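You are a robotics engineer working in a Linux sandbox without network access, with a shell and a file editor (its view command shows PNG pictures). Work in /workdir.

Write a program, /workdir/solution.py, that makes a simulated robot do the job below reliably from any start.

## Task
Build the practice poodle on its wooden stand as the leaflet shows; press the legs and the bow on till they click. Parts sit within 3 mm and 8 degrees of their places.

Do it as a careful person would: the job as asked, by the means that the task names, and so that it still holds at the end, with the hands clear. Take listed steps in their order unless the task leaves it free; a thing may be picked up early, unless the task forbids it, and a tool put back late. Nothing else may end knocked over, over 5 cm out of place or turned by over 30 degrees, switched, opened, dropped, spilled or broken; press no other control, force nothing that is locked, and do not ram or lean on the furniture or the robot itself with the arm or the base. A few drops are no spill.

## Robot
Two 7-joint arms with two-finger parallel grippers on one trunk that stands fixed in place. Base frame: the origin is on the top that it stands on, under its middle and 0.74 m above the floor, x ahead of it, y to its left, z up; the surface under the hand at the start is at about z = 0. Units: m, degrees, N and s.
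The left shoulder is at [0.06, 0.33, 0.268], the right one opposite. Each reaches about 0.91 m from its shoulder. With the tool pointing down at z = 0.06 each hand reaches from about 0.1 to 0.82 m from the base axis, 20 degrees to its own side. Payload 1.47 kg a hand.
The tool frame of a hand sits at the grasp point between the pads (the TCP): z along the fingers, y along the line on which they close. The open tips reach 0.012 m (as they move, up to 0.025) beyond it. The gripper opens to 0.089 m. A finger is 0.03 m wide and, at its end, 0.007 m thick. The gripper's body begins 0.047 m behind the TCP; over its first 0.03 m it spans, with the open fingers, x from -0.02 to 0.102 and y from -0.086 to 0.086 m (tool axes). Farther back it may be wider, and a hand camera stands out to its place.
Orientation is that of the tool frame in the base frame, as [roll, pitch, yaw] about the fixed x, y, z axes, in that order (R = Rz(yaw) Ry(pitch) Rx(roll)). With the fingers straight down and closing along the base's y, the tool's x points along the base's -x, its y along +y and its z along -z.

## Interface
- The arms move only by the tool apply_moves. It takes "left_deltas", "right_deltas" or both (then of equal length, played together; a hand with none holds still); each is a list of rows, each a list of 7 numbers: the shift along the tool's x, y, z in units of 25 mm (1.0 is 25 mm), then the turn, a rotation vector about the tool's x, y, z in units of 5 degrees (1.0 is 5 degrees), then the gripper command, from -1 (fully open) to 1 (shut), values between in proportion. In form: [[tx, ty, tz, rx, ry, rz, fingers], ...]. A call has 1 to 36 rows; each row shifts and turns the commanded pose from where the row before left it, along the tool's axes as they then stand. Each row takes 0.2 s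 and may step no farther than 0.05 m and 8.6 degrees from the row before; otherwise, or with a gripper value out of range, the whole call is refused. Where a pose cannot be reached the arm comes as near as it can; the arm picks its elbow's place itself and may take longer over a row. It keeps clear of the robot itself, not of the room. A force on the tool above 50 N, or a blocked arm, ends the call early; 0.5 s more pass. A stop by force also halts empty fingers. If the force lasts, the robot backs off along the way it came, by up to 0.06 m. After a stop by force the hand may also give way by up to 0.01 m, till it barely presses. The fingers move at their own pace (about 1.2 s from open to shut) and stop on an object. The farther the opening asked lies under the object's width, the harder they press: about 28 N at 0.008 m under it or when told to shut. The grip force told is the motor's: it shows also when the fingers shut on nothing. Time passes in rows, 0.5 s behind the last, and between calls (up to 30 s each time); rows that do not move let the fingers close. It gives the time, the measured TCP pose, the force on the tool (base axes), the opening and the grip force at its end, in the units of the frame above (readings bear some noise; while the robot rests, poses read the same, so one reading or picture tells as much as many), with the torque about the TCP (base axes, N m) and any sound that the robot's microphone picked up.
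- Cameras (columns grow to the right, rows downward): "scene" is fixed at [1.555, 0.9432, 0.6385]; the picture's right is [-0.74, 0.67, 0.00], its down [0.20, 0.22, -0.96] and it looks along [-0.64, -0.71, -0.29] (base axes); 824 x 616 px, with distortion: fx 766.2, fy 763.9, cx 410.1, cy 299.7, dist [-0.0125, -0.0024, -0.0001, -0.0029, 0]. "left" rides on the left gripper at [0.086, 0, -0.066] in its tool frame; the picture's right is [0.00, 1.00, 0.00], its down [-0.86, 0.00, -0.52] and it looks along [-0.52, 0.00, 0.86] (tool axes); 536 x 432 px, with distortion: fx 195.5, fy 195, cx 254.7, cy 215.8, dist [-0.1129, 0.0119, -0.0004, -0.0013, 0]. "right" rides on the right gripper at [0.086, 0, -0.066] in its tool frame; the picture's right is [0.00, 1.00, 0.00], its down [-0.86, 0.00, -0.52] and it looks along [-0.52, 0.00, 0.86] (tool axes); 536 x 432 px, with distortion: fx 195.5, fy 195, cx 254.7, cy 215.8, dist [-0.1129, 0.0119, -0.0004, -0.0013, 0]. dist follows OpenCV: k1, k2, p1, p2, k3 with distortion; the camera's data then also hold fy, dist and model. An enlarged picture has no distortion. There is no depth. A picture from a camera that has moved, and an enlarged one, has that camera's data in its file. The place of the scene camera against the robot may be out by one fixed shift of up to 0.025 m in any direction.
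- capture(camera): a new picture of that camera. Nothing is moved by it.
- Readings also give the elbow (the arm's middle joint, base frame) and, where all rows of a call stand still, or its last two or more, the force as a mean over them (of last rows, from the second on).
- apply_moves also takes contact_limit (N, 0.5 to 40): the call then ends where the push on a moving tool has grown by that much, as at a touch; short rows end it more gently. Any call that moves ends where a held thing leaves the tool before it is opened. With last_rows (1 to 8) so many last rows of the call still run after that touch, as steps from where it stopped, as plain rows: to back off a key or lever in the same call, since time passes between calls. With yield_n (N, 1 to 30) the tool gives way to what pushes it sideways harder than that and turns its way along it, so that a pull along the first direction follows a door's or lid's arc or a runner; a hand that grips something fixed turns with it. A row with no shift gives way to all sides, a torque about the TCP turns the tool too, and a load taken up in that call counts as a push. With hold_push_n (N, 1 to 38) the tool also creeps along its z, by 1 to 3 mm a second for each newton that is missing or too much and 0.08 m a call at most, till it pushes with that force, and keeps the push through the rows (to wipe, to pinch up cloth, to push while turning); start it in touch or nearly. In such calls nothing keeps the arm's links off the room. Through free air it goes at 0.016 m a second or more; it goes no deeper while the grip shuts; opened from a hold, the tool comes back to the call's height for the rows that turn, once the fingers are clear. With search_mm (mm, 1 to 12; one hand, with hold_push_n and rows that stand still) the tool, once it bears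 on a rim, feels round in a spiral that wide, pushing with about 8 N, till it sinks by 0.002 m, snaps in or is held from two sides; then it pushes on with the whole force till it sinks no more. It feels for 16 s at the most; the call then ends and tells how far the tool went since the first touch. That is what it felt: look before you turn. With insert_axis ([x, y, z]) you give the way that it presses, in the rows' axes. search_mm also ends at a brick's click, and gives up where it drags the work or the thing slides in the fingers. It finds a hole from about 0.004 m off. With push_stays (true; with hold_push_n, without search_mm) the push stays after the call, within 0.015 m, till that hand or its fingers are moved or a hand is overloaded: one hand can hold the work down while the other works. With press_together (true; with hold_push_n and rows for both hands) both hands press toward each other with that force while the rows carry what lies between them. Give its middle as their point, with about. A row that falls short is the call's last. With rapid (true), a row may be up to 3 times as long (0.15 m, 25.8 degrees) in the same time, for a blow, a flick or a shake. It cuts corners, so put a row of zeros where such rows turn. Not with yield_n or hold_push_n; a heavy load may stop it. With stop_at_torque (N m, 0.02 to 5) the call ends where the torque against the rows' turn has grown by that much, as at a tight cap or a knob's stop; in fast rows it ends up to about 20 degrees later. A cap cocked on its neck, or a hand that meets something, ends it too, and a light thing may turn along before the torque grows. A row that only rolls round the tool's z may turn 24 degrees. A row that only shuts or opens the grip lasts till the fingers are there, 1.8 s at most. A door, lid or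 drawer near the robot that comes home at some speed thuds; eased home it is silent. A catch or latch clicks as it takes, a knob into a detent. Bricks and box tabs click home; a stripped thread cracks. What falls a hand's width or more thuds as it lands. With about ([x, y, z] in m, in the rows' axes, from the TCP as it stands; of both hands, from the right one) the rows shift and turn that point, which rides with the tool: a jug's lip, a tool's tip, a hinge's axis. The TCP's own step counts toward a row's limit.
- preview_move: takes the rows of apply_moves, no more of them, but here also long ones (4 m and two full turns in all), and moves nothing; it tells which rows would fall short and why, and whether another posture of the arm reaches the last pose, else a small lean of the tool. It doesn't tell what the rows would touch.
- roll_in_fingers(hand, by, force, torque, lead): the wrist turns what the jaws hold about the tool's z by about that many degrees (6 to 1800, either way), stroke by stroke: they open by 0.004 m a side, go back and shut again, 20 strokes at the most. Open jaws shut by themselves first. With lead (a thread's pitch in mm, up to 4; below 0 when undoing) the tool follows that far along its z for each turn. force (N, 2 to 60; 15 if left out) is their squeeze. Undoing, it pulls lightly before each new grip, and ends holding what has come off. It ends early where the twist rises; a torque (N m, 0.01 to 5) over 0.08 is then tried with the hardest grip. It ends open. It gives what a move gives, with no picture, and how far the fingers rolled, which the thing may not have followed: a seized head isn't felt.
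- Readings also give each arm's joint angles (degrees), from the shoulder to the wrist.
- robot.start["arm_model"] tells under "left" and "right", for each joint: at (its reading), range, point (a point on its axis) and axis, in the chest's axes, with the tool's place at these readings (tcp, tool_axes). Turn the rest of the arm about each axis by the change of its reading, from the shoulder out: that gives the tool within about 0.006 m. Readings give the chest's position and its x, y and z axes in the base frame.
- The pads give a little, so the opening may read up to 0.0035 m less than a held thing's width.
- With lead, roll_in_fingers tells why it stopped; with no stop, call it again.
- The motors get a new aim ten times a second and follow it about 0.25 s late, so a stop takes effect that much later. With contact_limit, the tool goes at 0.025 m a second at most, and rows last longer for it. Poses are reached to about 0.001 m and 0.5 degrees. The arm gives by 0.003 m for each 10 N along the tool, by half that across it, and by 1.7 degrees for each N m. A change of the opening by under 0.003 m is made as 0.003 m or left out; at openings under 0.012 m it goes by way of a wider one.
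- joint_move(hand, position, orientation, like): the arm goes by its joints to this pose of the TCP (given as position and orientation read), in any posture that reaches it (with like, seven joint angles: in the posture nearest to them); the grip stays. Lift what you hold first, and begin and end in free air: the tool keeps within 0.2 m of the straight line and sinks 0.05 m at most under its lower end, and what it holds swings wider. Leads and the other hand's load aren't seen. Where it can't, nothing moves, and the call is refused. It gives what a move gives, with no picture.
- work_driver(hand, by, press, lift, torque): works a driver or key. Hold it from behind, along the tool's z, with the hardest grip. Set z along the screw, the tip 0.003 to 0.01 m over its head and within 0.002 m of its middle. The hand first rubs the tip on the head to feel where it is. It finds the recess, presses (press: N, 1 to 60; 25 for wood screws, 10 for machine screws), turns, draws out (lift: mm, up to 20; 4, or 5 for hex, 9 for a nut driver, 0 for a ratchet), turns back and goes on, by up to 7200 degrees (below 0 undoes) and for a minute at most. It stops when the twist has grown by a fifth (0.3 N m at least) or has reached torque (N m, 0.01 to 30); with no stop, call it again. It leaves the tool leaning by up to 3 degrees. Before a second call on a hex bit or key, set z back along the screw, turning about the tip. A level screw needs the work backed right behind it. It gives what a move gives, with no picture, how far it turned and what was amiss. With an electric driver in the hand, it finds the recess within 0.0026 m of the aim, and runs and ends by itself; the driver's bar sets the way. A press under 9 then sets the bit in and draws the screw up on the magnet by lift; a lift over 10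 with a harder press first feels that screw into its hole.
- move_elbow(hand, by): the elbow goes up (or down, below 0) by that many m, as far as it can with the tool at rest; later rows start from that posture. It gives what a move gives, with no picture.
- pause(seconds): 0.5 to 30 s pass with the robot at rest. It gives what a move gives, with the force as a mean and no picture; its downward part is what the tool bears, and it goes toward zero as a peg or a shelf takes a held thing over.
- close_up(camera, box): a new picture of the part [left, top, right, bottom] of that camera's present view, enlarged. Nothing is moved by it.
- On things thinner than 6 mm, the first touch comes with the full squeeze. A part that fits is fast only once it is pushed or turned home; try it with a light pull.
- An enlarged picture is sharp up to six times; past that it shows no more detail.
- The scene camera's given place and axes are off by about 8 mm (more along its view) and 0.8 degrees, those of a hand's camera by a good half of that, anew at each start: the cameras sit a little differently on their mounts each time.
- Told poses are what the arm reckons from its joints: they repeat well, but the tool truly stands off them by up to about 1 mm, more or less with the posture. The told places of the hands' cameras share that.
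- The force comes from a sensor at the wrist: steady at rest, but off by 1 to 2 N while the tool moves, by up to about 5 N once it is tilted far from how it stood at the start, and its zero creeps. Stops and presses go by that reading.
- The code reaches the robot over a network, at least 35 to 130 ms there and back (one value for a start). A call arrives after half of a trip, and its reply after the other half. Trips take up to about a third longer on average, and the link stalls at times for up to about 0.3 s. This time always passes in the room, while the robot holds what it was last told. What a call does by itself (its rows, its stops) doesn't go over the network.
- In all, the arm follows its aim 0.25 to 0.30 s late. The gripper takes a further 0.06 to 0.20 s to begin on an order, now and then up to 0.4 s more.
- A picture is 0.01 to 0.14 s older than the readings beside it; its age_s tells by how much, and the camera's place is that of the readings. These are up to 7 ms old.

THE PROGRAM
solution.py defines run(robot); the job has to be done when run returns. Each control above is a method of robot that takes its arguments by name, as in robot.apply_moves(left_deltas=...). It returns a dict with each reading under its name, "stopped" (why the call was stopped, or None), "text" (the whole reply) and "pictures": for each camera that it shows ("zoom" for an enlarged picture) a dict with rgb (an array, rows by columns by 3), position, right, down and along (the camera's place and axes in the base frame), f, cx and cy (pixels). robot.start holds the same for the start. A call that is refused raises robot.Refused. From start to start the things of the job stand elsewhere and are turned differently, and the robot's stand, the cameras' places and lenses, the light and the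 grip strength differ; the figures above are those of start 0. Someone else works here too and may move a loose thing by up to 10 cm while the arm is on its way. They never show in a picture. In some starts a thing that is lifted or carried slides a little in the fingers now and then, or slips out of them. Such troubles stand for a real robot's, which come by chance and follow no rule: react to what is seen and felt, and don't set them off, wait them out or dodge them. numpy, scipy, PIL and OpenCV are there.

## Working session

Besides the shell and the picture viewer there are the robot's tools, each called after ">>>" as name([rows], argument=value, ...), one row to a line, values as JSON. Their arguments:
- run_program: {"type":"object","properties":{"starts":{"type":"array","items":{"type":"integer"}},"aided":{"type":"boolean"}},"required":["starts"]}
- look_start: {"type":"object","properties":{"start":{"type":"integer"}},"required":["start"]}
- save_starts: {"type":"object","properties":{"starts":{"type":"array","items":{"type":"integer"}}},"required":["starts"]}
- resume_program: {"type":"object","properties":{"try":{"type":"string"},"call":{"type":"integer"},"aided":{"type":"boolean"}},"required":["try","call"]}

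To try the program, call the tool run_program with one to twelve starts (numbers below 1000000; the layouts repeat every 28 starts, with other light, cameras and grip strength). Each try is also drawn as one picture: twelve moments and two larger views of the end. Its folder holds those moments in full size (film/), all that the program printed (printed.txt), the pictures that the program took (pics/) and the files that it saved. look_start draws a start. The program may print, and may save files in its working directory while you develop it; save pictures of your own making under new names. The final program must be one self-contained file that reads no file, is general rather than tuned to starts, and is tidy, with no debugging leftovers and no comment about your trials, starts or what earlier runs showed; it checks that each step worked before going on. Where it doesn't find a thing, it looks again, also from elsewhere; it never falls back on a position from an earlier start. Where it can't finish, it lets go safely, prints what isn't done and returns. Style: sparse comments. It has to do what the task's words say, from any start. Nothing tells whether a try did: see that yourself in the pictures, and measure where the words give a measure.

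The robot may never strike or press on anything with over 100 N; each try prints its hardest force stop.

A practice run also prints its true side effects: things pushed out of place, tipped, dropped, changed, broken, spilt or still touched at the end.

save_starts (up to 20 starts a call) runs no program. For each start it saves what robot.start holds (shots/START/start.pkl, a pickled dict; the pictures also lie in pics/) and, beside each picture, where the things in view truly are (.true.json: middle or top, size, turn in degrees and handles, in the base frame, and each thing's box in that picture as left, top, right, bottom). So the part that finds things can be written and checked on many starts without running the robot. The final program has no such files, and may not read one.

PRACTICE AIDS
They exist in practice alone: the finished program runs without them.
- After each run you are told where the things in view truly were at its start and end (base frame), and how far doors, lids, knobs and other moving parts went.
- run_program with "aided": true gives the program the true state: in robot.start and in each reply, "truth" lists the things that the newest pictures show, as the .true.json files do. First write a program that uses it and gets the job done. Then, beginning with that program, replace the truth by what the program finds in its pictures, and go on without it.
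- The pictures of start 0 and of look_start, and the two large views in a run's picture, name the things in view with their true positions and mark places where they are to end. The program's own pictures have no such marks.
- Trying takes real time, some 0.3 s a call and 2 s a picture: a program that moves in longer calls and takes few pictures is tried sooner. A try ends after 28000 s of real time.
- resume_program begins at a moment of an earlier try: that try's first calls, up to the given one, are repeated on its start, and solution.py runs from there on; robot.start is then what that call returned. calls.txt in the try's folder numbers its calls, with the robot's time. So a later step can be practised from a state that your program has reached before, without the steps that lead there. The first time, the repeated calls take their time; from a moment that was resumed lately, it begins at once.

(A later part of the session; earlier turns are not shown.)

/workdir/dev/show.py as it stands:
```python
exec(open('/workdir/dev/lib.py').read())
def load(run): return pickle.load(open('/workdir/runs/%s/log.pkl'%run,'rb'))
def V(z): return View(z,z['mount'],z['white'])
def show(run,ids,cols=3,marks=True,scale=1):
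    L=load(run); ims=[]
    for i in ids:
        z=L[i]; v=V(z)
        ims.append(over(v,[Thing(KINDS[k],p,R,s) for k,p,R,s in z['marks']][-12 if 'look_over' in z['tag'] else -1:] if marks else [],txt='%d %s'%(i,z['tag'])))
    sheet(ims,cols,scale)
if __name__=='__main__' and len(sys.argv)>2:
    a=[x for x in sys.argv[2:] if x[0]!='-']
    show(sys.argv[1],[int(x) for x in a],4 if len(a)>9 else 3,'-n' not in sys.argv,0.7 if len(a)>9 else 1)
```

```bash
cd /workdir && ls && ls dev src runs | head -120 && wc -l src/*.py && cp -r src dev/src_v3 && cat dev/refit.py && cat dev/build.py
```

```text
dev
pics
runs
shots
solution.py
src
start0
v
dev:
build.py
cal4.npy
cal7left.npy
cal7right.npy
debug.py
drop.py
ed.py
ev.sh
lg.sh
lib.py
mont.py
p1.py
p2.py
p3.py
p4.py
p5.py
planall.py
ref.py
refit.py
rehunt.py
s2.sh
s3.sh
show.py
slides.py
src_v1
src_v2
sum.sh
track.py
vis0.py
x0.py

runs:
003_start4
004_start4
005_start4
006_start7
007_start7
008_start6
009_start14
009_start6
010_start0
010_start14
010_start21
010_start30
010_start37
011_start0
011_start7
012_start0
013_start0
013_start7
014_start0
014_start7
015_start1
015_start10
015_start11
015_start2
015_start3
015_start5
015_start8
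015_start9
016_start0
016_start9
017_start1
017_start2
017_start21
017_start3
017_start6
017_start9
018_start2
019_start21
019_start4
019_start6
019_start9
020_start4
021_start0
022_start4
022_start5
022_start6
022_start9
023_start0
024_start10
024_start11
024_start12
024_start13
024_start14
024_start15
024_start16
024_start17
024_start18
024_start19
024_start7
024_start8
025_start20
025_start22
026_start20
026_start22
027_start22
027_start23
028_start22
028_start24
029_start25
029_start26

src:
a_base.py
b_shapes.py
c_vision.py
d_arm.py
e_plan.py
f_bench.py
g_build.py
z_run.py
   64 src/a_base.py
  241 src/b_shapes.py
  298 src/c_vision.py
  222 src/d_arm.py
  130 src/e_plan.py
  320 src/f_bench.py
  277 src/g_build.py
   12 src/z_run.py
 1564 total
# refits all inspections of a run offline
import sys; sys.path.insert(0,'/workdir/dev')
from show import *
import show
def groups(run):
    L=load(run); out=[]; i=0
    while i<len(L):
        if 'inspect' in L[i]['tag'] and L[i]['marks']:
            j=i
            while j<len(L) and 'inspect' in L[j]['tag'] and L[j]['marks'] and np.allclose(L[j]['marks'][0][1],L[i]['marks'][0][1]): j+=1
            out.append(list(range(i,j))); i=j
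        else: i+=1
    return L,out
if __name__=='__main__':
    run=sys.argv[1]; L,G=groups(run); want=[int(a) for a in sys.argv[2:] if a[0]!='-']; ims=[]
    show.dbg=lambda *a:print(*[round(float(x),2) if not isinstance(x,str) else x for x in a],end=' ')
    for g in G:
        if want and g[0] not in want: continue
        k,p,R,s=L[g[0]]['marks'][0]; old=Thing(KINDS[k],p,R); views=[V(L[i]) for i in g]; t0=time.time()
        low=old.points[:,2].min(); fl=min((0,4,18),key=lambda z:abs(z-low))
        print(g[0],k,end=' '); t=fit_pose(views,old,fl)
        tr=[(x['tilt'],np.array(x['centre'])*1000-t.middle) for i in g for x in (L[i]['truth'] or []) if k.split()[-1] in x['name'] and np.linalg.norm(np.array(x['centre'])*1000-t.middle)<25][:1]
        print('was %.2f/%.0f now'%(s,old.tilt),t.middle.round(),'%.2f/%.0f low %.1f'%(t.score,t.tilt,t.points[:,2].min()),np.array([v.details(t) for v in views]),*tr,'%.0fs'%(time.time()-t0))
        ims+=[over(v,[t],t.kind.shape+[pc for r in t.kind.foot for pc in face(r,0,facing=-1)]+face(2,t.kind.height),txt=str(i),label=False) for v,i in zip(views,g)]+[0*views[0].rgb]*(4-len(g))
    if '-v' in sys.argv: sheet(ims,8,0.37)
import glob,sys,re,base64,pickle
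src=''.join(open(f).read() for f in sorted(glob.glob('/workdir/src/[a-z]_*.py')))
if 'final' in sys.argv:
    src=re.sub(r'(?m)^ *(dbg|mark|snap)\(.*\n','',src)
else:
    for a in sys.argv[1:]:
        if a.endswith('.pkl'):
            raw=open(a,'rb').read(); print('resume at call',pickle.loads(raw)['call'])
            src+='''
def restore(robot):
    import base64
    d=_pk.loads(base64.b64decode(%r)); b=Builder.__new__(Builder); T=lambda t:Thing(KINDS[t[0]],t[1],t[2])
    init=Arm.__init__
    def fake(a,r,side): a.__dict__.update(d['arms'][side]); a.robot=r; a.heard=''; a.gripping=False; a.station=at_height(a.shoulder+[420,0,0],420),tool_axes(0,10)
    Arm.__init__=fake; b.__init__(robot)
    b.stand=T(d['stand']); b.loose=[T(t) for t in d['loose']]; b.trays={k:Tray(**t) for k,t in d['trays'].items()}; b.done=d['done']; _N[0]=d['call']; b.last=d['last']; b.busy=b.arms.get(d['busy'])
    return b
def run(robot):
    b=restore(robot); b.build(); b.park()
'''%base64.b64encode(raw)
        if a.endswith('.py'): src+='\n'+open(a).read()
    src+=open('/workdir/dev/debug.py').read()
open('/workdir/solution.py','w').write(src); compile(src,'s','exec'); print(len(src.splitlines()),'lines')
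```

```bash
cd /workdir && cat src/a_base.py src/b_shapes.py src/c_vision.py
```

```text
"""Builds the practice poodle on its stand, in the order of the leaflet.

Lengths are in millimetres and angles in degrees; the robot's metres are converted where they come in or go out.
"""
from contextlib import suppress
from dataclasses import dataclass, field, replace
from functools import cached_property, lru_cache
from itertools import permutations, product

import cv2
import numpy as np
from scipy.optimize import least_squares
from scipy.spatial import ConvexHull, KDTree
from scipy.spatial.distance import cdist
from scipy.spatial.transform import Rotation

UP = np.array([0.0, 0.0, 1.0])


class Failed(Exception):
    """A step did not work out."""


def turn(axis, degrees):
    return cv2.Rodrigues(np.eye(3)["xyz".index(axis)] * np.radians(degrees))[0]


def toward(degrees):
    return turn("z", degrees)[:, 0]


def bearing(v):
    return float(np.degrees(np.arctan2(v[1], v[0])))


def wrap(degrees):
    return (degrees + 180) % 360 - 180


def apart(a, b):
    return float(np.hypot(a[0] - b[0], a[1] - b[1]))


def unit(v):
    return v / max(np.linalg.norm(v), 1e-9)


def at_height(p, z):
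    return np.array([p[0], p[1], z], float)


def rotvec(R):
    return Rotation.from_matrix(R).as_rotvec(degrees=True)


def rotation(vector):
    return cv2.Rodrigues(np.radians(np.asarray(vector, float)))[0]


def tool_axes(heading, lean=0.0):
    """Fingers down with the camera toward heading; a positive lean lifts the camera."""
    return turn("z", heading) @ np.diag([1.0, -1.0, -1.0]) @ turn("y", lean)


# ---------------------------------------------------------------- shapes

@dataclass
class Piece:
    """A convex piece of a shape. A flat face shows only from the side given by facing."""
    points: np.ndarray
    coloured: bool = True
    facing: int = 0


def circles(profile, x=0.0, y=0.0):
    a = np.linspace(0, 2 * np.pi, 32, endpoint=False)
    return np.vstack([np.c_[x + r * np.cos(a), y + r * np.sin(a), np.full(32, h)] for r, h in profile])


def lump(*profile, x=0.0, y=0.0, coloured=True):
    return [Piece(circles(profile, x, y), coloured)]


def face(r, h, x=0.0, y=0.0, coloured=False, facing=1):
    return [Piece(circles([(r, h)], x, y), coloured, facing)]


def block(half_x, half_y, low, high, x=0.0, coloured=False):
    corners = [(x + i * half_x, j * half_y, h) for i in (-1, 1) for j in (-1, 1) for h in (low, high)]
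    return [Piece(np.array(corners, float), coloured)]


def pin(r, low, top, x=0.0, y=0.0):
    return (lump((r, low), (r, top - 1.2), x=x, y=y, coloured=False)
            + lump((r, top - 1.2), (r - 1.2, top), x=x, y=y, coloured=False) + face(r - 1.2, top, x, y))


def barrel(h, *profile, coloured):
    return [Piece(circles(profile)[:, [2, 0, 1]] + h * UP, coloured)]


def wing(side):
    outline = [(5, 5.6, 5), (5, 10.6, 5), (20, 0.8, 6.3), (18, 19.3, 6.3), (23.5, 10, 6.3)]
    return [Piece(np.array([(s * t, side * y, h) for y, h, t in outline for s in (-1, 1)], float))]


LEG_PLACES = [(48, 20), (-48, 20), (48, -20), (-48, -20)]
HIP_PLACES = [(-38.2, 15.5), (-38.2, -15.5)]
EAR_PLACES = [(0, 34), (0, -34)]
TAIL_X, NECK_X = -71.3, 52.0
ARM_BASE = [(81 if z < 140 else 70, z) for z in range(0, 341, 12)]
TRAY_FLOOR, TRAY_RIM = 4.0, 14.0
TRAY_PEGS = {"left": [(-20, -15, 14), (-20, -70, 14), (-100, -58, 14), (-100, -62, 14)],
             "right": [(-20, 85, 14), *((110, y, 18) for y in (-80, -25, 30, 85))]}

STAND = block(100, 60, 0, 18, coloured=True) + sum((pin(4, 18, 38, x, y) for x, y in LEG_PLACES), [])
LEG_TOP = face(8, 84, coloured=True) + pin(4, 85, 97)
LEG = lump((12.5, 0), (13.5, 5), (13.2, 10), (11, 15.5)) + lump((8, 15.5), (8, 84)) + LEG_TOP
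TAIL_TOP = face(6.3, 42, coloured=True) + pin(3, 42, 55)
TAIL = lump((6.5, 0), (6.5, 41)) + TAIL_TOP
HIP_PINS = [face(10.5, 63, x, y) + pin(3, 63, 74, x, y) for x, y in HIP_PLACES]
TAIL_PIN = face(7, 61, TAIL_X) + pin(3, 61, 76, TAIL_X)
NECK_TOP = face(10, 104, NECK_X) + block(6, 4, 105, 119, NECK_X) + block(4.8, 2.8, 120, 120, NECK_X)
TORSO = (sum((lump((8, 0), (9.5, 10), (9.5, 25), x=x, y=y, coloured=False) for x, y in LEG_PLACES), [])
         + barrel(38, (8, -77), (19, -67), (24, -45), (21, -10), coloured=False)
         + barrel(38, (24, -10), (29, 10), (30, 45), (22, 70), (8, 79), coloured=True))
BODY = (TORSO + sum(HIP_PINS, TAIL_PIN) + face(16, 69, NECK_X)
        + lump((10, 69), (10, 104), x=NECK_X, coloured=False) + NECK_TOP)
EAR_PINS = [pin(3, 4, 22, x, y) for x, y in EAR_PLACES]
HEAD_PIN = pin(3, 40, 73)
HEAD = (sum(EAR_PINS, block(4, 38.5, 0, 4)) + barrel(17, (11.5, 15), (10, 33), (7.3, 49), coloured=False)
        + barrel(17, (4.8, 49), (4.8, 52), (2, 54), coloured=False)
        + lump((15, 1), (21, 9), (22.8, 20), (21, 31), (14, 40)) + face(13, 40) + HEAD_PIN)
ANKLE = lump((14.3, 0), (18.1, 5), (19.1, 13.5), (18, 22), (14.1, 27)) + face(8.7, 26.5)
BALL = lump((8.5, 0), (15.7, 4), (18.6, 12.6), (18.5, 19), (14.8, 28), (7.5, 32))
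ROSETTE = lump((11, 0), (15.3, 2.5), (15.6, 10), (12.1, 17), (6.5, 20))
RUFF = lump((21.5, 0), (28.7, 5.4), (29.8, 11.5), (28.2, 17.6), (21.6, 23)) + face(19, 23) + face(10.6, 22.5)
TOPKNOT = lump((16.5, 0), (23.7, 5.4), (24.5, 11), (23, 16.6), (16.7, 22)) + face(14, 22) + face(3.5, 21.5)
COLLAR = lump((16.5, 0), (16.5, 10.5)) + face(12, 11, coloured=True) + face(10.5, 9.5)
EAR = lump((9, 0), (12.5, 5), (13.1, 13), (12.6, 23), (9.6, 35), (6.2, 41))
BOW = (lump((6.7, 0), (6.7, 14), (5, 16)) + wing(1) + wing(-1) + face(3.3, 0, facing=-1))


def skin(corners, spacing):
    """Points spread over the convex hull of the corners."""
    a, b, c = corners[ConvexHull(corners, qhull_options="QJ").simplices].transpose(1, 0, 2)
    areas = np.linalg.norm(np.cross(b - a, c - a), axis=1) / 2
    random = np.random.default_rng(0)
    picked = random.choice(len(areas), int(6 * areas.sum() / spacing ** 2) + 1, p=areas / areas.sum())
    u, v, w = random.dirichlet([1, 1, 1], len(picked)).T[..., None]
    points = np.vstack([corners, u * a[picked] + v * b[picked] + w * c[picked]])
    return points[np.unique(np.floor(points / spacing), axis=0, return_index=True)[1]]


@dataclass(eq=False)
class Kind:
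    """A kind of part, with mark as its sharpest feature.

    It is put on held across width at one of the heights in grips; spare gives more (x, height, width) to shift it by.
    """
    name: str
    shape: list
    colour: str
    mark: list = None
    side: str = "right"
    width: float = 0.0
    grips: tuple = ()
    round: bool = True
    reversible: bool = False
    grain: float = 1.25
    spare: tuple = ()

    @cached_property
    def points(self):
        return np.vstack([skin(piece.points, 3.0) for piece in self.shape])

    @cached_property
    def height(self):
        return max(piece.points[:, 2].max() for piece in self.shape)

    @cached_property
    def radius(self):
        return float(np.hypot(*self.points[:, :2].T).max())

    @cached_property
    def size(self):
        return max(self.radius, self.height / 2)

    @cached_property
    def rest(self):
        """How the part is turned when it rests on a flat surface."""
        return turn("y", 90 * (self.name == "bow"))


KINDS = {kind.name: kind for kind in (
    Kind("stand", STAND, "wood", round=False),
    Kind("leg", LEG, "tan", LEG_TOP, "right", 16, (56,), spare=((0, 36, 16), (0, 74, 16), (0, 8, 27))),
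    Kind("ankle pompom", ANKLE, "pink", ANKLE[-1:], "right", 34, (17, 13.5), reversible=True),
    Kind("body", BODY, "fur", sum(HIP_PINS, TAIL_PIN) + NECK_TOP, "right", 56, (34,), round=False, grain=3,
         spare=((NECK_X, 90, 20),)),
    Kind("hip rosette", ROSETTE, "fur", None, "right", 27, (9,)),
    Kind("tail", TAIL, "tan", TAIL_TOP, "right", 13, (28,), spare=((0, 14, 13),)),
    Kind("tail pompom", BALL, "pink", None, "right", 33, (13, 17)),
    Kind("neck ruff", RUFF, "fur", RUFF[-1:], "left", 55, (10, 17), reversible=True),
    Kind("collar", COLLAR, "blue", COLLAR, "left", 33, (8.5, 5.5), reversible=True),
    Kind("head", HEAD, "fur", sum(EAR_PINS, pin(3, 62, 73)), "left", 6, (50, 60), round=False, grain=2,
         spare=((0, 22, 42),)),
    Kind("ear", EAR, "pink", None, "left", 22, (14, 22)),
    Kind("topknot", TOPKNOT, "fur", TOPKNOT[-1:], "left", 45, (10, 17), reversible=True),
    Kind("bow", BOW, "red", BOW, "left", 47, (10,), round=False, grain=1.5),
)}


@dataclass
class Step:
    """Where a part goes, in the stand's frame (x toward the head), and the peg that it goes over."""
    kind: Kind
    seat: tuple
    peg: list
    clicks: bool = False

    @property
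    def points(self):
        return np.vstack([piece.points for piece in self.peg])

    @property
    def rise(self):
        """How far the peg stands above the seat."""
        return self.points[:, 2].max() - self.seat[2]


def shifted(shape, *offset):
    return [replace(piece, points=piece.points + offset) for piece in shape]


STEPS = [
    *(Step(KINDS["leg"], (x, y, 18), pin(4, 18, 38, x, y), clicks=True) for x, y in LEG_PLACES),
    *(Step(KINDS["ankle pompom"], (x, y, 34), shifted(LEG_TOP, x, y, 18)) for x, y in LEG_PLACES),
    Step(KINDS["body"], (0, 0, 103), sum((shifted(LEG_TOP, x, y, 18) for x, y in LEG_PLACES if x < 0), [])),
    *(Step(KINDS["hip rosette"], (x, y, 166), shifted(peg, 0, 0, 103)) for (x, y), peg in zip(HIP_PLACES, HIP_PINS)),
    Step(KINDS["tail"], (TAIL_X, 0, 164), shifted(TAIL_PIN, 0, 0, 103)),
    Step(KINDS["tail pompom"], (TAIL_X, 0, 206), shifted(TAIL_TOP, TAIL_X, 0, 164)),
    Step(KINDS["neck ruff"], (NECK_X, 0, 172), shifted(NECK_TOP, 0, 0, 103)),
    Step(KINDS["collar"], (NECK_X, 0, 195), shifted(NECK_TOP, 0, 0, 103)),
    Step(KINDS["head"], (NECK_X, 0, 208), shifted(NECK_TOP, 0, 0, 103)),
    *(Step(KINDS["ear"], (NECK_X, y, 212), shifted(peg, NECK_X, 0, 208)) for (_, y), peg in zip(EAR_PLACES, EAR_PINS)),
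    Step(KINDS["topknot"], (NECK_X, 0, 248), shifted(HEAD_PIN, NECK_X, 0, 208)),
    Step(KINDS["bow"], (NECK_X, 0, 270), face(4, 270, NECK_X) + pin(3, 268, 281, NECK_X), clicks=True),
]


@dataclass(eq=False)
class Thing:
    """A part with the pose of its own frame: the origin in the middle of its underside, z along its hole."""
    kind: Kind
    p: np.ndarray
    R: np.ndarray = field(default_factory=lambda: np.eye(3))
    score: float = 0.0

    def point(self, x, y, h):
        return self.p + self.R @ [x, y, h]

    @property
    def middle(self):
        return self.point(0, 0, self.kind.height / 2)

    @property
    def yaw(self):
        return bearing(self.R[:, 0])

    @property
    def points(self):
        return self.p + self.kind.points @ self.R.T

    @property
    def upward(self):
        """Where the side points that is on top when the part rests."""
        return self.R @ self.kind.rest[2]

    @property
    def tilt(self):
        return float(np.degrees(np.arccos(np.clip(self.upward[2], -1, 1))))

    def righted(self, tilt=0.0):
        """The part turned back toward the way it rests, till so much tilt is left."""
        return self.turned(toward(bearing(self.upward) - 90) * (self.tilt - tilt))

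    def raised(self, by):
        return replace(self, p=self.p + by * UP)

    def lowered(self, floor):
        return self.raised(floor - self.points[:, 2].min())

    def twins(self):
        """The poses in which the part is as good as in this one."""
        if not self.kind.round:
            return [replace(self, R=self.R @ turn("z", yaw)) for yaw in (0, 180)[:1 + (self.kind.name == "bow")]]
        poses = [self, self.turned(180 * self.R[:, 0])] if self.kind.reversible and self.tilt > 45 else [self]
        return [replace(t, R=t.R @ turn("z", bearing(t.R[2]) + yaw)) for t in poses for yaw in range(0, 360, 15)]

    def turned(self, vector):
        R = rotation(vector)
        return replace(self, p=self.middle + R @ (self.p - self.middle), R=R @ self.R)


# ---------------------------------------------------------------- seeing

INKS = [tuple(255 * ((code >> bit) & 1) for bit in range(4)) for code in (1, 2, 4, 8, 3, 12, 5, 10, 6, 9)]


def blur(image, sigma):
    return cv2.GaussianBlur(image, (0, 0), sigma)


def above(value, level, softness):
    return np.clip((value - level) / (2 * softness) + 0.5, 0, 1)


def gradients(image):
    gx, gy = (cv2.Sobel(image, cv2.CV_32F, i, 1 - i, scale=0.125) for i in (1, 0))
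    ones = np.ones((1, 1 if image.ndim == 2 else image.shape[2]), np.float32)
    return [cv2.transform(m, ones) for m in (gx * gx, gx * gy, gy * gy)]


def edges(image, noise):
    """Edge directions as doubled angles, of about unit length on any clear edge whatever its contrast."""
    xx, xy, yy = gradients(blur(image, 1.0))
    scale = (np.sqrt(xx + yy) + 1e-6) * (1.5 * np.sqrt(blur(xx + yy, 2.5)) + noise)
    return np.dstack([(xx - yy) / scale, 2 * xy / scale])


def off_line(points, a, b):
    """How near the points come to the line through a and b."""
    return np.linalg.norm(np.cross(points - a, unit(b - a)), axis=1).min()


def summit(a, b, c):
    return float(np.clip(0.5 * (a - c) / min(a - 2 * b + c, -1e-9), -1, 1))


class View:
    """A picture without distortion, with the camera's pose put right by mount and its colours by white."""

    def __init__(self, picture, mount, white):
        self.rgb, self.white = picture["rgb"], white
        self.f, self.centre = picture["f"], np.array([picture["cx"], picture["cy"]])
        u, _, vt = np.linalg.svd(np.array([picture["right"], picture["down"], picture["along"]]).T)
        self.told = np.array(picture["position"]) * 1000, u @ vt
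        self.layers = {}
        self.remount(mount)

    def remount(self, mount):
        position, axes = self.told
        self.eye, self.axes = position + axes @ mount[:3], axes @ rotation(mount[3:])

    def pixel(self, points):
        q = (points - self.eye) @ self.axes
        return q[..., :2] / np.maximum(q[..., 2:], 1.0) * self.f + self.centre

    def shows(self, point, margin=0):
        uv = self.pixel(point)
        return bool((uv > margin).all() and (uv < np.array(self.rgb.shape[1::-1]) - margin).all())

    def hides(self, thing, point):
        """Whether the line of sight to the point goes through the thing."""
        return off_line(thing.points, self.eye, point) < 2

    def onto(self, points, z):
        rays = points - self.eye
        return self.eye + rays * (z - self.eye[2]) / np.minimum(rays[..., 2:], -1.0)

    @cached_property
    def tones(self):
        r, g, b = cv2.split(np.log(self.rgb.astype(np.float32) * np.float32(200 / self.white) + 8))
        return np.dstack([(r + g + b) / 3 - np.float32(np.log(208)), r - g, b - g])

    def colour(self, name):
        light, red, blue = cv2.split(blur(self.tones, 1.0))
        if name == "pink":
            return above(red, 0.2, 0.07) * above(blue - 0.25 * red, 0, 0.05)
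        if name == "red":
            return above(red, 0.5, 0.12) * above(0.25 * red - blue, 0, 0.05) * above(blue + 0.3 * red, 0, 0.05)
        if name == "blue":
            return above(blue, 0.28, 0.07) * above(-red, 0.2, 0.07)
        if name == "tray":
            return above(blue - red, 0.1, 0.05) * above(-light, 0.25, 0.1)
        if name == "wood":
            return above(red - blue, 0.03, 0.06) * above(-light, 0.25, 0.12)
        plain = above(red - blue, -0.1, 0.05) * (1 - self.colour("pink")) * above(-red, -0.5, 0.1)
        if name == "tan":
            return plain * above(red - blue, 0.04, 0.08)
        if name == "lit tan":
            return plain * above(red - blue, 0.05, 0.05) * above(light, -0.3, 0.12)
        xx, xy, yy = (blur(t, 2.0) for t in gradients(blur(self.tones[..., 0], 0.8)))
        rough = np.sqrt(np.maximum(xx + yy - np.hypot(xx - yy, 2 * xy), 0) / 2)
        return plain * above(rough, 0.008, 0.004)

    def patch(self, layer, middle, half, grain):
        """The layer as it falls on the level plane through middle, 2 * half + 1 cells of grain mm wide."""
        spread = grain * self.f / max(float((middle - self.eye) @ self.axes[:, 2]), 1.0)
        sigma = round(min(0.4 * spread, 6.0) * 2) / 2 if spread > 1.5 else 0
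        if (layer, sigma) not in self.layers:
            image = self.tones if layer == "tones" else self.colour(layer)
            self.layers[layer, sigma] = blur(image, sigma) if sigma else image
        corner = middle - [half * grain, half * grain, 0] - self.eye
        lens = np.array([[self.f, 0, self.centre[0]], [0, self.f, self.centre[1]], [0, 0, 1]])
        warp = lens @ self.axes.T @ np.c_[[grain, 0, 0], [0, grain, 0], corner]
        border = cv2.BORDER_REPLICATE if layer == "tones" else cv2.BORDER_CONSTANT
        return cv2.warpPerspective(self.layers[layer, sigma], warp, (2 * half + 1,) * 2, borderMode=border,
                                   flags=cv2.INTER_LINEAR | cv2.WARP_INVERSE_MAP)

    def stencil(self, thing, shape, grain):
        """How the shape would look from here: its middle and half width, its edges, its coloured and whole area."""
        side = np.sign(thing.R[:, 2] @ (self.eye - thing.p))
        pieces = [piece for piece in shape if piece.facing in (0, side)]
        clouds = [thing.p + piece.points @ thing.R.T for piece in pieces]
        points = np.vstack(clouds)
        middle = (points.min(0) + points.max(0)) / 2
        half = min(int(np.abs(self.onto(points, middle[2]) - middle).max() / grain) + 8, 500)
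        size = 2 * half + 1
        drawing, area = np.zeros((3 * size, 3 * size, 4), np.uint8), np.zeros((3 * size, 3 * size, 2), np.uint8)
        for i, (piece, cloud) in enumerate(zip(pieces, clouds)):
            cells = (self.onto(cloud, middle[2]) - middle)[:, :2] / grain + half
            hull = cv2.convexHull(np.rint((3 * cells + 1) * 16).astype(np.int32))
            cv2.fillConvexPoly(drawing, hull, INKS[i % len(INKS)], shift=4)
            cv2.fillConvexPoly(area, hull, (255 * piece.coloured, 255), shift=4)
        drawing, area = (np.float32(cv2.resize(m, (size, size), interpolation=cv2.INTER_AREA)) for m in (drawing, area))
        return middle, half, edges(drawing, 3.0), *cv2.split(area / 255)

    def scores(self, thing, reach, grain, shape=None):
        middle, half, lines, area, whole = self.stencil(thing, shape or thing.kind.shape, grain)
        wide = half + int(np.ceil(reach / grain)) + 1
        seen = edges(self.patch("tones", middle, wide, grain) * np.float32([1, 1.5, 1.5]), 0.012)
        score = cv2.matchTemplate(seen, lines, cv2.TM_CCORR) / (lines ** 2).sum()
        if shape is None:
            around = np.maximum(blur(whole, 6.0) - blur(whole, 2.0), 0)
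            mask = area / (area.sum() + 1e-6) - around / (around.sum() + 1e-6)
            colour = "lit tan" if thing.kind.colour == "tan" and thing.tilt > 60 else thing.kind.colour
            tint = cv2.matchTemplate(self.patch(colour, middle, wide, grain), mask, cv2.TM_CCORR)
            score = 0.6 * score + 0.4 * tint
        return score

    def match(self, thing, reach, grain, shape=None):
        """The thing slid level by up to reach to where it fits best; with shape, by those edges alone."""
        score = self.scores(thing, reach, grain, shape)
        _, best, _, (i, j) = cv2.minMaxLoc(score[1:-1, 1:-1])
        cells = [i + summit(*score[j + 1, i:i + 3]), j + summit(*score[j:j + 3, i + 1])]
        shift = (np.array(cells) + 1 - len(score) // 2) * grain
        return replace(thing, p=thing.p + [*shift, 0], score=best)

    def match_yaw(self, thing, step, grain, shape=None):
        """Climbs to the yaw that fits best."""
        def tried(degrees):
            return self.match(thing.turned(degrees * UP), 4 * grain, grain, shape)

        fits = {k: tried(k * step) for k in (-1, 0, 1)}
        for _ in range(8):
            best = max(fits, key=lambda k: fits[k].score)
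            missing = {best - 1, best + 1} - set(fits)
            if not missing:
                return tried((best + summit(*(fits[best + k].score for k in (-1, 0, 1)))) * step)
            fits.update({k: tried(k * step) for k in missing})
        return best_of(fits.values())

    def details(self, thing):
        """Above 0 if a round part's ends show as they should from here, below 0 if they don't."""
        kind, merit = thing.kind, 0.0
        top = thing.point(0, 0, kind.height)
        over, under = thing.R[:, 2] @ unit(self.eye - top), thing.R[:, 2] @ unit(thing.p - self.eye)
        if kind.round and not kind.reversible and under > 0.3:
            hole = self.match(thing, 5, 0.4, face(3.1, 0, facing=0))
            merit += 2 * under * (hole.score - 0.4 - 0.03 * apart(hole.p, thing.p))
        if kind.colour == "tan" and self.shows(top):
            merit += self.match(thing, 3, 0.5, kind.mark).score - 0.3
        elif not kind.mark and over > 0.3:
            light = self.patch("tones", top, 20, 0.5)[..., 0]
            rough = np.abs(light - blur(light, 1.0))
            merit += over * (0.75 - min(rough[14:27, 14:27].mean() / (rough.mean() + 1e-6), 1))
        return merit

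    def scan(self, model, centre, reach, grain, yaws=(0,), most=6):
        """The best places within reach of centre for a thing that lies like the model."""
        tall = np.ptp((model.kind.points @ model.R.T)[:, 2])
        tiles = int(np.ceil(reach * tall / (5 * grain * self.eye[2])))
        offsets = (np.arange(tiles) * 2 + 1 - tiles) * reach / tiles
        peaks = []
        for dx, dy, yaw in product(offsets, offsets, yaws):
            guess = model.turned(yaw * UP)
            guess.p = guess.p + at_height(centre - guess.middle, 0) + [dx, dy, 0]
            score = self.scores(guess, reach / tiles, grain)
            for j, i in np.argwhere((score == cv2.dilate(score, np.ones((9, 9)))) & (score > 0.15)):
                shift = np.array([i - len(score) // 2, j - len(score) // 2, 0]) * grain
                peaks.append(replace(guess, p=guess.p + shift, score=float(score[j, i])))
        found = [self.match(peak, 4 * grain, grain) for peak in distinct(peaks, most)]
        if len(yaws) > 1:
            return distinct([self.match_yaw(thing, (yaws[1] - yaws[0]) / 3, grain) for thing in found], most)
        return distinct([self.match(thing, 2 * grain, grain) for thing in found], most)


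def best_of(things):
    return max(things, key=lambda thing: thing.score)


def distinct(things, most, spacing=15):
    kept = []
    for thing in sorted(things, key=lambda t: -t.score):
        if len(kept) < most and all(apart(thing.middle, t.middle) > max(thing.kind.radius, spacing) for t in kept):
            kept.append(thing)
    return kept


def triangulate(views, thing, reach, grain):
    """The thing moved to where all the views agree that it is."""
    fits = [view.match(thing, reach, grain) for view in views]
    rays = [unit(fit.middle - view.eye) for view, fit in zip(views, fits)]
    across = [np.eye(3) - np.outer(ray, ray) for ray in rays]
    weighted = [max(fit.score, 0.05) ** 3 * a for a, fit in zip(across, fits)]
    middle = np.linalg.solve(sum(weighted), sum(a @ view.eye for a, view in zip(weighted, views)))
    misses = np.array([np.linalg.norm(a @ (middle - fit.middle)) for a, fit in zip(across, fits)])
    scores = [fit.score + 0.4 * view.details(fit) for view, fit in zip(views, fits)] - 0.03 * misses / grain
    return replace(thing, p=thing.p + middle - thing.middle, score=float(np.maximum(scores, 0).mean()))


def fit_pose(views, guess, floor):
    """The pose of a part near the guess, however it lies."""
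    kind = guess.kind
    grain = float(np.clip(kind.size / 30, 0.6, 2))

    def climb(best, free, cell, steps):
        best = triangulate(views, best, 6 * cell, cell)
        for step in steps:
            for _ in range(4):
                axes = best.R.T[:2 if kind.round else 3] if free else UP[None]
                tried = best_of(triangulate(views, best.turned(step * a), 4 * cell, cell) for a in (*axes, *-axes))
                if tried.score <= best.score:
                    break
                best = tried
        return best

    def search(turns, free, most):
        starts = [triangulate(views, guess.turned(rotvec(R @ guess.R.T)).lowered(floor), 30, 2 * grain) for R in turns]
        rough = best_of(climb(start, free, grain, (10, 5)) for start in sorted(starts, key=lambda t: -t.score)[:most])
        return replace(climb(rough, free, min(grain, 0.8), (3, 1.5)), score=rough.score)

    spins = [0] if kind.round else range(0, 360, 30)
    resting = search([turn("z", spin) @ kind.rest for spin in spins], False, 4)
    lies = [turn("z", side) @ turn("y", tilt) for tilt in np.linspace(0, 180, 9)[:5 if kind.reversible else 9]
            for side in np.linspace(0, 360, int(16 * np.sin(np.radians(tilt))) + 1, endpoint=False)]
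    tumbled = search([lie @ turn("z", spin) for lie in lies for spin in spins], True, 10)
    dbg("fit", resting.score, resting.points[:, 2].min() - floor, tumbled.score)
    if resting.score > tumbled.score - 0.04 and abs(resting.points[:, 2].min() - floor) < 3:
        return resting.lowered(floor)
    return min(tumbled.twins(), key=lambda twin: twin.tilt)


def table_white(view, centre):
    """The colour in which this camera shows the bare table."""
    grid = np.linspace(-200, 200, 60)
    uv = np.rint(view.pixel(centre + np.array(list(product(grid, grid, [0]))))).astype(int)
    uv = uv[((uv >= 0) & (uv < view.rgb.shape[1::-1])).all(1)]
    samples = blur(view.rgb, 1.0)[uv[:, 1], uv[:, 0]].astype(float)
    light = samples.sum(1)
    return np.median(samples[light >= np.percentile(light, 65)], axis=0)


@dataclass
class Tray:
    centre: np.ndarray
    axes: np.ndarray
    half: np.ndarray

    def inset(self, p):
        """How far p lies inside the tray's edge."""
        return (self.half - np.abs((p - self.centre) @ self.axes)[..., :2]).min(-1)

    @property
    def corners(self):
        return self.centre + np.array([(*(self.half * s), 0) for s in product((-1, 1), (-1, 1))]) @ self.axes.T


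def find_trays(view, centre, reach, grain):
    half = int(reach / grain)
    mask = np.uint8(view.patch("tray", at_height(centre, TRAY_RIM - 1), half, grain) > 0.5)
    mask = cv2.morphologyEx(mask, cv2.MORPH_CLOSE, np.ones((3, 3)))
    solid = np.zeros_like(mask)
    cv2.drawContours(solid, cv2.findContours(mask, cv2.RETR_EXTERNAL, cv2.CHAIN_APPROX_SIMPLE)[0], -1, 1, -1)
    disc = cv2.getStructuringElement(cv2.MORPH_ELLIPSE, (int(25 / grain) * 2 + 1,) * 2)
    trays = []
    for outline in cv2.findContours(cv2.morphologyEx(solid, cv2.MORPH_OPEN, disc), cv2.RETR_EXTERNAL,
                                    cv2.CHAIN_APPROX_NONE)[0]:
        middle, size, yaw = cv2.minAreaRect(outline)
        if 200 < min(size) * grain and max(size) * grain < 380:
            yaw = (yaw + 90 * (size[0] < size[1]) + 90) % 180 - 90
            edge = at_height(centre, 0) + np.c_[outline[:, 0] - half, np.zeros(len(outline))] * grain

            def tray(x):
                return Tray(at_height(x, 0), turn("z", x[2]), x[3:])

            guess = np.r_[centre[:2] + (np.array(middle) - half) * grain, yaw, np.sort(size)[::-1] * grain / 2]
            trays.append(tray(least_squares(lambda x: tray(x).inset(edge), guess, loss="cauchy", f_scale=3).x))
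    return trays
```

```bash
cd /workdir && cat src/d_arm.py src/e_plan.py
```

```text
# ---------------------------------------------------------------- moving

OPEN = 89.0


def fingertip(opening):
    """How far the fingertips reach beyond the TCP at this opening."""
    return float(np.sqrt(55 ** 2 - (opening / 2 - 9) ** 2)) - 30


def heading_of(R):
    return bearing(R[:, 1]) + 90


class Arm:
    def __init__(self, robot, side):
        start = robot.start
        self.robot, self.side = robot, side
        self.model = start["arm_model"][side]
        self.chest, self.chest_axes = np.array(start["chest position"]) * 1000, np.array(start["chest axes"]).T
        self.shoulder = self.chest + self.chest_axes @ self.model["point"][0] * 1000
        self.station = at_height(self.shoulder + [420, 0, 0], 420), tool_axes(0, 10)
        self.heard, self.obstacles, self.neighbour = "", np.zeros((0, 3)), np.zeros((0, 3))
        self.read(start)
        self.aim, self.opening = (self.p, self.R), OPEN
        self.mount, self.white = np.zeros(6), np.full(3, 200.0)
        picture = start["pictures"][side]
        self.lens = {key: picture[key] for key in ("f", "fy", "cx", "cy", "dist")}
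        self.frame = np.array(picture["rgb"].shape[1::-1], float)
        view = View(picture, self.mount, self.white)
        self.camera, self.camera_axes = self.R.T @ (view.eye - self.p), self.R.T @ view.axes

    def read(self, reply):
        def reading(name):
            return np.array(reply[f"{self.side}_{name}"], float)

        self.p, self.width = reading("position") * 1000, float(reading("width")) * 1000
        self.R = Rotation.from_euler("xyz", reading("orientation"), degrees=True).as_matrix()
        self.force, self.joints, self.stopped = reading("force"), reading("joint angles"), reply["stopped"]
        self.gripping = reading("grasp_force") > 2.5 and self.width > 2.5
        self.heard += str(reply.get("heard") or "")

    def forward(self, joints):
        R, t, axes, points = self.chest_axes, self.chest, [], []
        for axis, point, angle in zip(self.model["axis"], np.array(self.model["point"]) * 1000,
                                      joints - self.model["at"]):
            axes.append(R @ axis)
            points.append(R @ point + t)
            R = R @ rotation(np.array(axis) * angle)
            t = points[-1] - R @ point
        return R @ self.model["tcp"] * 1000 + t, R @ np.array(self.model["tool_axes"]).T, np.array(axes), points

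    def links(self, joints):
        """Points along the upper arm, the forearm and the wrist."""
        tcp, R, axes, points = self.forward(joints)
        elbow = points[5] + axes[4] * (axes[4] @ (points[3] - points[5]))
        return np.linspace([points[0], elbow, tcp - 260 * R[:, 2]], [points[2], points[5], tcp - 50 * R[:, 2]], 12, axis=1)

    def elbow_room(self, joints):
        """How far the forearm keeps from the obstacles."""
        return cdist(self.links(joints)[1], self.obstacles).min(initial=200) - 75

    def is_free(self, joints):
        """Whether the arm keeps off the table, the wall, its own shoulder, the other arm and the obstacles."""
        links = self.links(joints)
        _, y, z = np.min(self.forward(joints)[3], axis=0)
        return (z > 110 and y > -abs(self.shoulder[1]) - 110 and np.linalg.norm(links[1, -1] - self.shoulder) > 125
                and cdist(np.vstack(links), self.neighbour).min(initial=200) > 150 and self.elbow_room(joints) > 15)

    def posture(self, p, R):
        """Joint angles that reach the pose with the elbow up and room to spare, or None.

        Where the right upper arm leans back, it is tucked inward, away from the wall and what hangs there.
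        """
        low, high = np.array(self.model["range"], float).T + np.outer([1, -1], [5, 5, 5, 3, 5, 5, 12])
        low[[1, 3, 5]] = -55 if self.side == "right" else -80, 30, 12
        joints = np.array([self.azimuth(p) * self.model["axis"][0][2], 10, 0, 90, 0, 80, 0], float)
        for _ in range(60):
            tcp, axes_now, axes, points = self.forward(joints)
            tuck = np.clip((5 - joints[1]) / 20, 0, 1) * (self.side == "right")
            swivel = np.array([-tuck, 0, 1 - tuck, 0, 0, 0, 0])
            error = np.r_[p - tcp, 300 * np.radians(rotvec(R @ axes_now.T)), 20 * np.radians(20 * tuck - swivel @ joints)]
            if np.linalg.norm(error) < 0.5:
                return joints if self.is_free(joints) else None
            J = np.vstack([np.cross(axes, tcp - points).T, 300 * axes.T, 20 * swivel])
            step = np.degrees(np.linalg.solve(J.T @ J + 10 * np.eye(7), J.T @ error))
            joints = np.clip(wrap(joints + step * min(1, 20 / np.abs(step).max())), low, high)
        return None

    def reaches(self, R, *places):
        return all(self.posture(p, R) is not None for p in places)

    def azimuth(self, p):
        return bearing(p - self.shoulder)

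    def row(self, shift=(0, 0, 0), twist=(0, 0, 0)):
        return [float(v) for v in (*np.divide(shift, 25), *np.divide(twist, 5), 1 - 2 * self.opening / OPEN)]

    def rows(self, p, R, step, ease):
        p0, R0 = self.aim
        twist = rotvec(R0.T @ R)
        count = int(np.ceil(max(np.linalg.norm(p - p0) / step, np.linalg.norm(twist) / 8, 0.1)))
        shares = np.r_[0.3, 0.65, np.ones(count - 1), 0.6, 0.25] if ease and count > 1 else np.ones(count)
        rows = []
        for t in np.cumsum(shares) / shares.sum():
            here, axes = self.aim
            self.aim = p0 + t * (p - p0), R0 @ rotation(t * twist)
            rows.append(self.row(axes.T @ (self.aim[0] - here), rotvec(axes.T @ self.aim[1])))
        return rows

    def call(self, name, **arguments):
        try:
            return getattr(self.robot, name)(**arguments)
        except self.robot.Refused as refusal:
            raise Failed(f"{name} was refused: {refusal}") from refusal

    def play(self, rows, **options):
        """True if all rows ran."""
        for first in range(0, len(rows), 36):
            self.read(self.call("apply_moves", **{f"{self.side}_deltas": rows[first:first + 36]}, **options))
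            if self.stopped:
                self.aim = self.p, self.R
                return False
        return True

    def move(self, *way, step=40):
        """Moves through free air along positions or (position, axes) pairs."""
        rows = []
        for stop in way:
            p, R = stop if isinstance(stop, tuple) else (stop, self.aim[1])
            rows += self.rows(p, R, step, ease=True)
        self.play(rows)
        self.check_arrival()

    def feel(self, p, step, limit):
        """Moves toward p till something is touched; True if nothing was."""
        return self.play(self.rows(p, self.aim[1], step, ease=False), contact_limit=limit)

    def search(self):
        """Feels round for the hole under the held part, pushing straight down."""
        self.play([self.row()] * 3, hold_push_n=9, search_mm=6, insert_axis=(-self.R[2]).tolist())
        self.aim = self.p, self.R
        self.feel(self.p - 4 * UP, 1, 2)

    def press(self, forces):
        """Pushes straight down on what the hand touches, with each force in turn, till it clicks or gives way.

        The arm bends under the load, also sideways, so the aim is led to where no push to the side is left.
        """
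        def tip():
            return self.p + self.R[:, 2] * fingertip(self.width)

        tcp, _, axes, points = self.forward(self.joints)
        levers = np.cross(axes, tcp - points) / 1000
        give = 1.8 * levers.T @ levers + 0.15 * np.outer(UP, UP)
        (start, R), zero, touch = self.aim, self.force - UP, tip()
        for force in forces:
            step = 0.7 * at_height(touch - tip(), 0) + give @ (self.force - zero - force * UP)
            ran = self.play(self.rows(self.aim[0] + step / max(np.linalg.norm(step) / 8, 1), R, 2.5, ease=False))
            dbg("press", force, self.force - zero, tip() - touch, self.aim[0] - start)
            if not ran or "snap" in self.heard or tip()[2] < touch[2] - 5:
                break
        self.play(self.rows(start + tip() - touch, R, 8, ease=False))

    def swing(self, p, R):
        """Goes by the joints into the plain posture for the pose, in stages if it can't be done in one."""
        joints = self.posture(p, R)
        if joints is None:
            raise Failed(f"out of the {self.side} arm's reach")
        try:
            self.joint_move(p, R, joints)
        except Failed:
            for between in np.linspace(self.joints, joints, 5)[1:-1]:
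                self.joint_move(*self.forward(between)[:2], between)
                self.check_arrival()
            self.joint_move(p, R, joints)
        self.check_arrival()

    def joint_move(self, p, R, joints):
        roll, yaw = np.arctan2(R[2, 1], R[2, 2]), np.arctan2(R[1, 0], R[0, 0])
        if abs(R[2, 0]) > 1 - 1e-9:
            roll, yaw = 0.0, np.arctan2(-R[0, 1], R[1, 1])
        orientation = np.degrees([roll, -np.arcsin(np.clip(R[2, 0], -1, 1)), yaw])
        self.read(self.call("joint_move", hand=self.side, position=(p / 1000).tolist(),
                            orientation=orientation.tolist(), like=joints.tolist()))
        self.aim = p, R

    def check_arrival(self):
        if self.stopped or np.linalg.norm(self.p - self.aim[0]) > 6:
            self.aim = self.p, self.R
            raise Failed(self.stopped or f"the {self.side} arm fell short")

    def grip(self, opening):
        self.opening = float(np.clip(opening, 0, OPEN))
        self.play([self.row()])

    def pixels(self, points, p, R):
        """Where the points show in the camera's plain picture, with the tool in this pose."""
        eye = self.camera + self.camera_axes @ self.mount[:3]
        q = ((points - p) @ R - eye) @ self.camera_axes @ rotation(self.mount[3:])
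        flat = q[..., :2] / np.maximum(q[..., 2:], 1.0)
        r2 = np.minimum((flat ** 2).sum(-1, keepdims=True), 4.0)
        flat *= 1 + self.lens["dist"][0] * r2 + self.lens["dist"][1] * r2 ** 2
        return np.clip(flat * [self.lens["f"], self.lens["fy"]] + [self.lens["cx"], self.lens["cy"]], 0, self.frame)

    def would_see(self, spot, p, R):
        """Whether the spot is in the camera's view from this pose, and not behind the gripper's body."""
        x, _, z = R.T @ (spot - p) - self.camera
        return self.pixels(spot, p, R)[1] > 25 and bearing((z, -x)) < 65

    def look(self, target=None, radius=0.0, tall=0.4):
        """An enlarged picture of all within radius of the target (times tall, up and down), or the whole view."""
        low, high = np.zeros(2), self.frame
        if target is not None:
            uv = self.pixels(target + radius * circles([(1, 0), (0.7, tall), (0.7, -tall)]), self.p, self.R)
            size = self.frame * max((np.ptp(uv, axis=0) / self.frame).max(), 1 / 6)
            low = np.clip((uv.min(0) + uv.max(0) - size) / 2, 0, self.frame - size)
            high = np.minimum(low + size, self.frame)
        reply = self.call("close_up", camera=self.side, box=[*low.tolist(), *high.tolist()])
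        return View(reply["pictures"]["zoom"], self.mount, self.white)


# ---------------------------------------------------------------- planning

SLACK = 9.0


def hand_boxes(opening):
    """One half of the hand as boxes in the tool frame, each given by its low and its high corner."""
    gap, tip, knuckle = opening / 2, fingertip(opening), 54 + 0.39 * opening
    return np.array([[(-15, gap, tip - 41), (15, gap + 6.5, tip)],
                     [(-8, gap, tip - 41), (8, gap + 13.5, tip - 9)],
                     [(-12, gap + 4, -70), (12, (gap + 15 + knuckle) / 2, tip - 44)],
                     [(-12, gap + 15, -70), (12, knuckle, -31 - 0.3 * opening)],
                     [(-27, 0, -90), (27, 53, -47)],
                     [(78, 0, -95), (108, 15, -62)],
                     [(-57, 0, -290), (45, 50, -85)]], float)


def clearance(points, p, R, boxes):
    """The distance, up to 25, from the points to the boxes of a tool in this pose."""
    q = (points - p) @ R
    q[:, 1] = np.abs(q[:, 1])
    q = q[((q > boxes[:, 0].min(0) - 25) & (q < boxes[:, 1].max(0) + 25)).all(1)]
    outside = np.maximum(np.maximum(boxes[:, :1] - q, q - boxes[:, 1:]), 0)
    return float(np.sqrt((outside ** 2).sum(2).min(initial=25 ** 2)))


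def lowest(p, R, boxes):
    slope = np.stack([R[..., 2, 0], -abs(R[..., 2, 1]), R[..., 2, 2]], axis=-1)
    return p[..., 2] + (boxes * slope[..., None, None, :]).min(-2).sum(-1).min(-1)


@dataclass
class Hold:
    """A part's pose in the tool frame. Only an exact hold is good for putting the part on the poodle."""
    kind: Kind
    p: np.ndarray
    R: np.ndarray
    width: float
    cost: float
    exact: bool

    def thing(self, p, R):
        return Thing(self.kind, p + R @ self.p, R @ self.R)

    def tool(self, thing):
        """The tool's pose at which the held part lies like the thing."""
        axes = thing.R @ self.R.T
        return thing.p - axes @ self.p, axes

    @cached_property
    def points(self):
        return self.p + self.kind.points @ self.R.T

    @cached_property
    def boxes(self):
        points = np.c_[self.points[:, 0], np.abs(self.points[:, 1]), self.points[:, 2]]
        return np.vstack([hand_boxes(self.width), [[points.min(0), points.max(0)]]])


@lru_cache(maxsize=None)
def holds(kind):
    """All the ways to hold this kind of part."""
    x, ways = 0, [(tool_axes(0), kind.width, True)]
    if kind.name == "body":
        x, ways = 8, [(tool_axes(180), kind.width, True), (tool_axes(0), kind.width, False)]
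    if kind.name == "head":
        ways = [(tool_axes(heading), kind.width, heading % 90 == 0) for heading in range(0, 360, 30)]
    if kind.name == "bow":
        ways = [(tool_axes(0, 90) @ turn("z", roll), 19 if roll % 180 else kind.width, roll == 0)
                for roll in range(0, 360, 90)]
    grips = [(x, height, *way) for way, height in product(ways, kind.grips)]
    grips += [(x, height, tool_axes(heading), width, False)
              for (x, height, width), heading in product(kind.spare, [0] if kind.round else range(0, 360, 30))]
    found = []
    for (x, height, axes, width, exact), lean, offset, depth in product(
            grips, range(-180, 180, 12), (0, -6, 6, -10, 10), (6, 4.5, 3, 1, -2)):
        R = axes @ turn("y", lean)
        p = [x, 0, height] - R @ [offset, 0, fingertip(width) - depth]
        cost = abs(lean) / 6 + abs(offset) / 4 + (6 - depth) / 2 + min(abs(height - kind.grips[0]) / 2, 5)
        exact = exact and depth >= 3 and (0 if kind.name == "body" else -36) <= lean <= 36
        found.append(Hold(kind, -R.T @ p, R.T, width, cost + 5 * max(3 - depth, 0) ** 2, exact))
    return sorted(found, key=lambda hold: hold.cost)


def best_pose(arm, hold, things, room, floor, most=np.inf):
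    """The cheapest of the things' poses for the arm to come down to with this hold, and its cost."""
    if not things or most <= 0:
        return None, most
    boxes, best, options = hand_boxes(hold.width + SLACK), None, []
    every = Thing(hold.kind, np.array([thing.p for thing in things]), np.array([thing.R for thing in things]))
    places, turns = hold.tool(every)
    spare = lowest(places, turns, np.vstack([boxes, hand_boxes(hold.width)])) - floor(every.middle)
    for k in np.flatnonzero((turns[:, 2, 2] < 0.1) & (spare > 1.2)):
        p, R = places[k], turns[k]
        twist = abs(wrap(heading_of(R) - arm.azimuth(p)))
        options.append((twist / 50 + max(twist - 120, 0) / 10 + 10 * abs(R[2, 1]), p, R, things[k]))
    for cost, p, R, thing in sorted(options, key=lambda option: option[0]):
        if cost >= most:
            break
        gap = 25
        for rise in (0, 15, 35, 60):
            gap = min(gap, clearance(room, p + rise * UP, R, boxes)) if gap > 0.5 else 0
        cost += max(8 - gap, 0) / 2 + 3 * max(4 - gap, 0)
        joints = arm.posture(p, R) if gap > 0.5 and cost < most else None
        if joints is not None and arm.reaches(R, p + (hold.kind.height / 2 + 55) * UP):
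            cost += max(joints[3] - 148, 0) / 3 + 8 * (not arm.reaches(R, p + (hold.kind.height / 2 + 100) * UP))
            if cost < most:
                most, best = cost, thing
    return best, most


def plan_move(thing, choices, room, floor):
    """The best arm and hold that take the thing to a goal, with that goal and its rank; None if there is none.

    Each choice is an arm, what it costs to use it, and lists of goals by rank; rank 0 needs an exact hold.
    """
    plan, most, twins = None, np.inf, thing.twins()
    for hold, (arm, handicap, ranks) in product(holds(thing.kind), choices):
        costs = {rank: hold.cost + handicap + 60 * rank for rank in range(not hold.exact, len(ranks)) if ranks[rank]}
        twin, first = best_pose(arm, hold, twins, room, floor, most - min(costs.values())) if costs else (None, 0)
        if twin and clearance(hold.points, 0, np.eye(3), hand_boxes(hold.width + SLACK)) > 1:
            p, R = hold.tool(twin)
            hold = replace(hold, p=R.T @ (thing.p - p), R=R.T @ thing.R)
            for rank, cost in costs.items():
                goal, second = best_pose(arm, hold, ranks[rank], room, floor, most - cost - first)
                if goal:
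                    plan, most = (arm, hold, goal, rank), cost + first + second
    return plan
```

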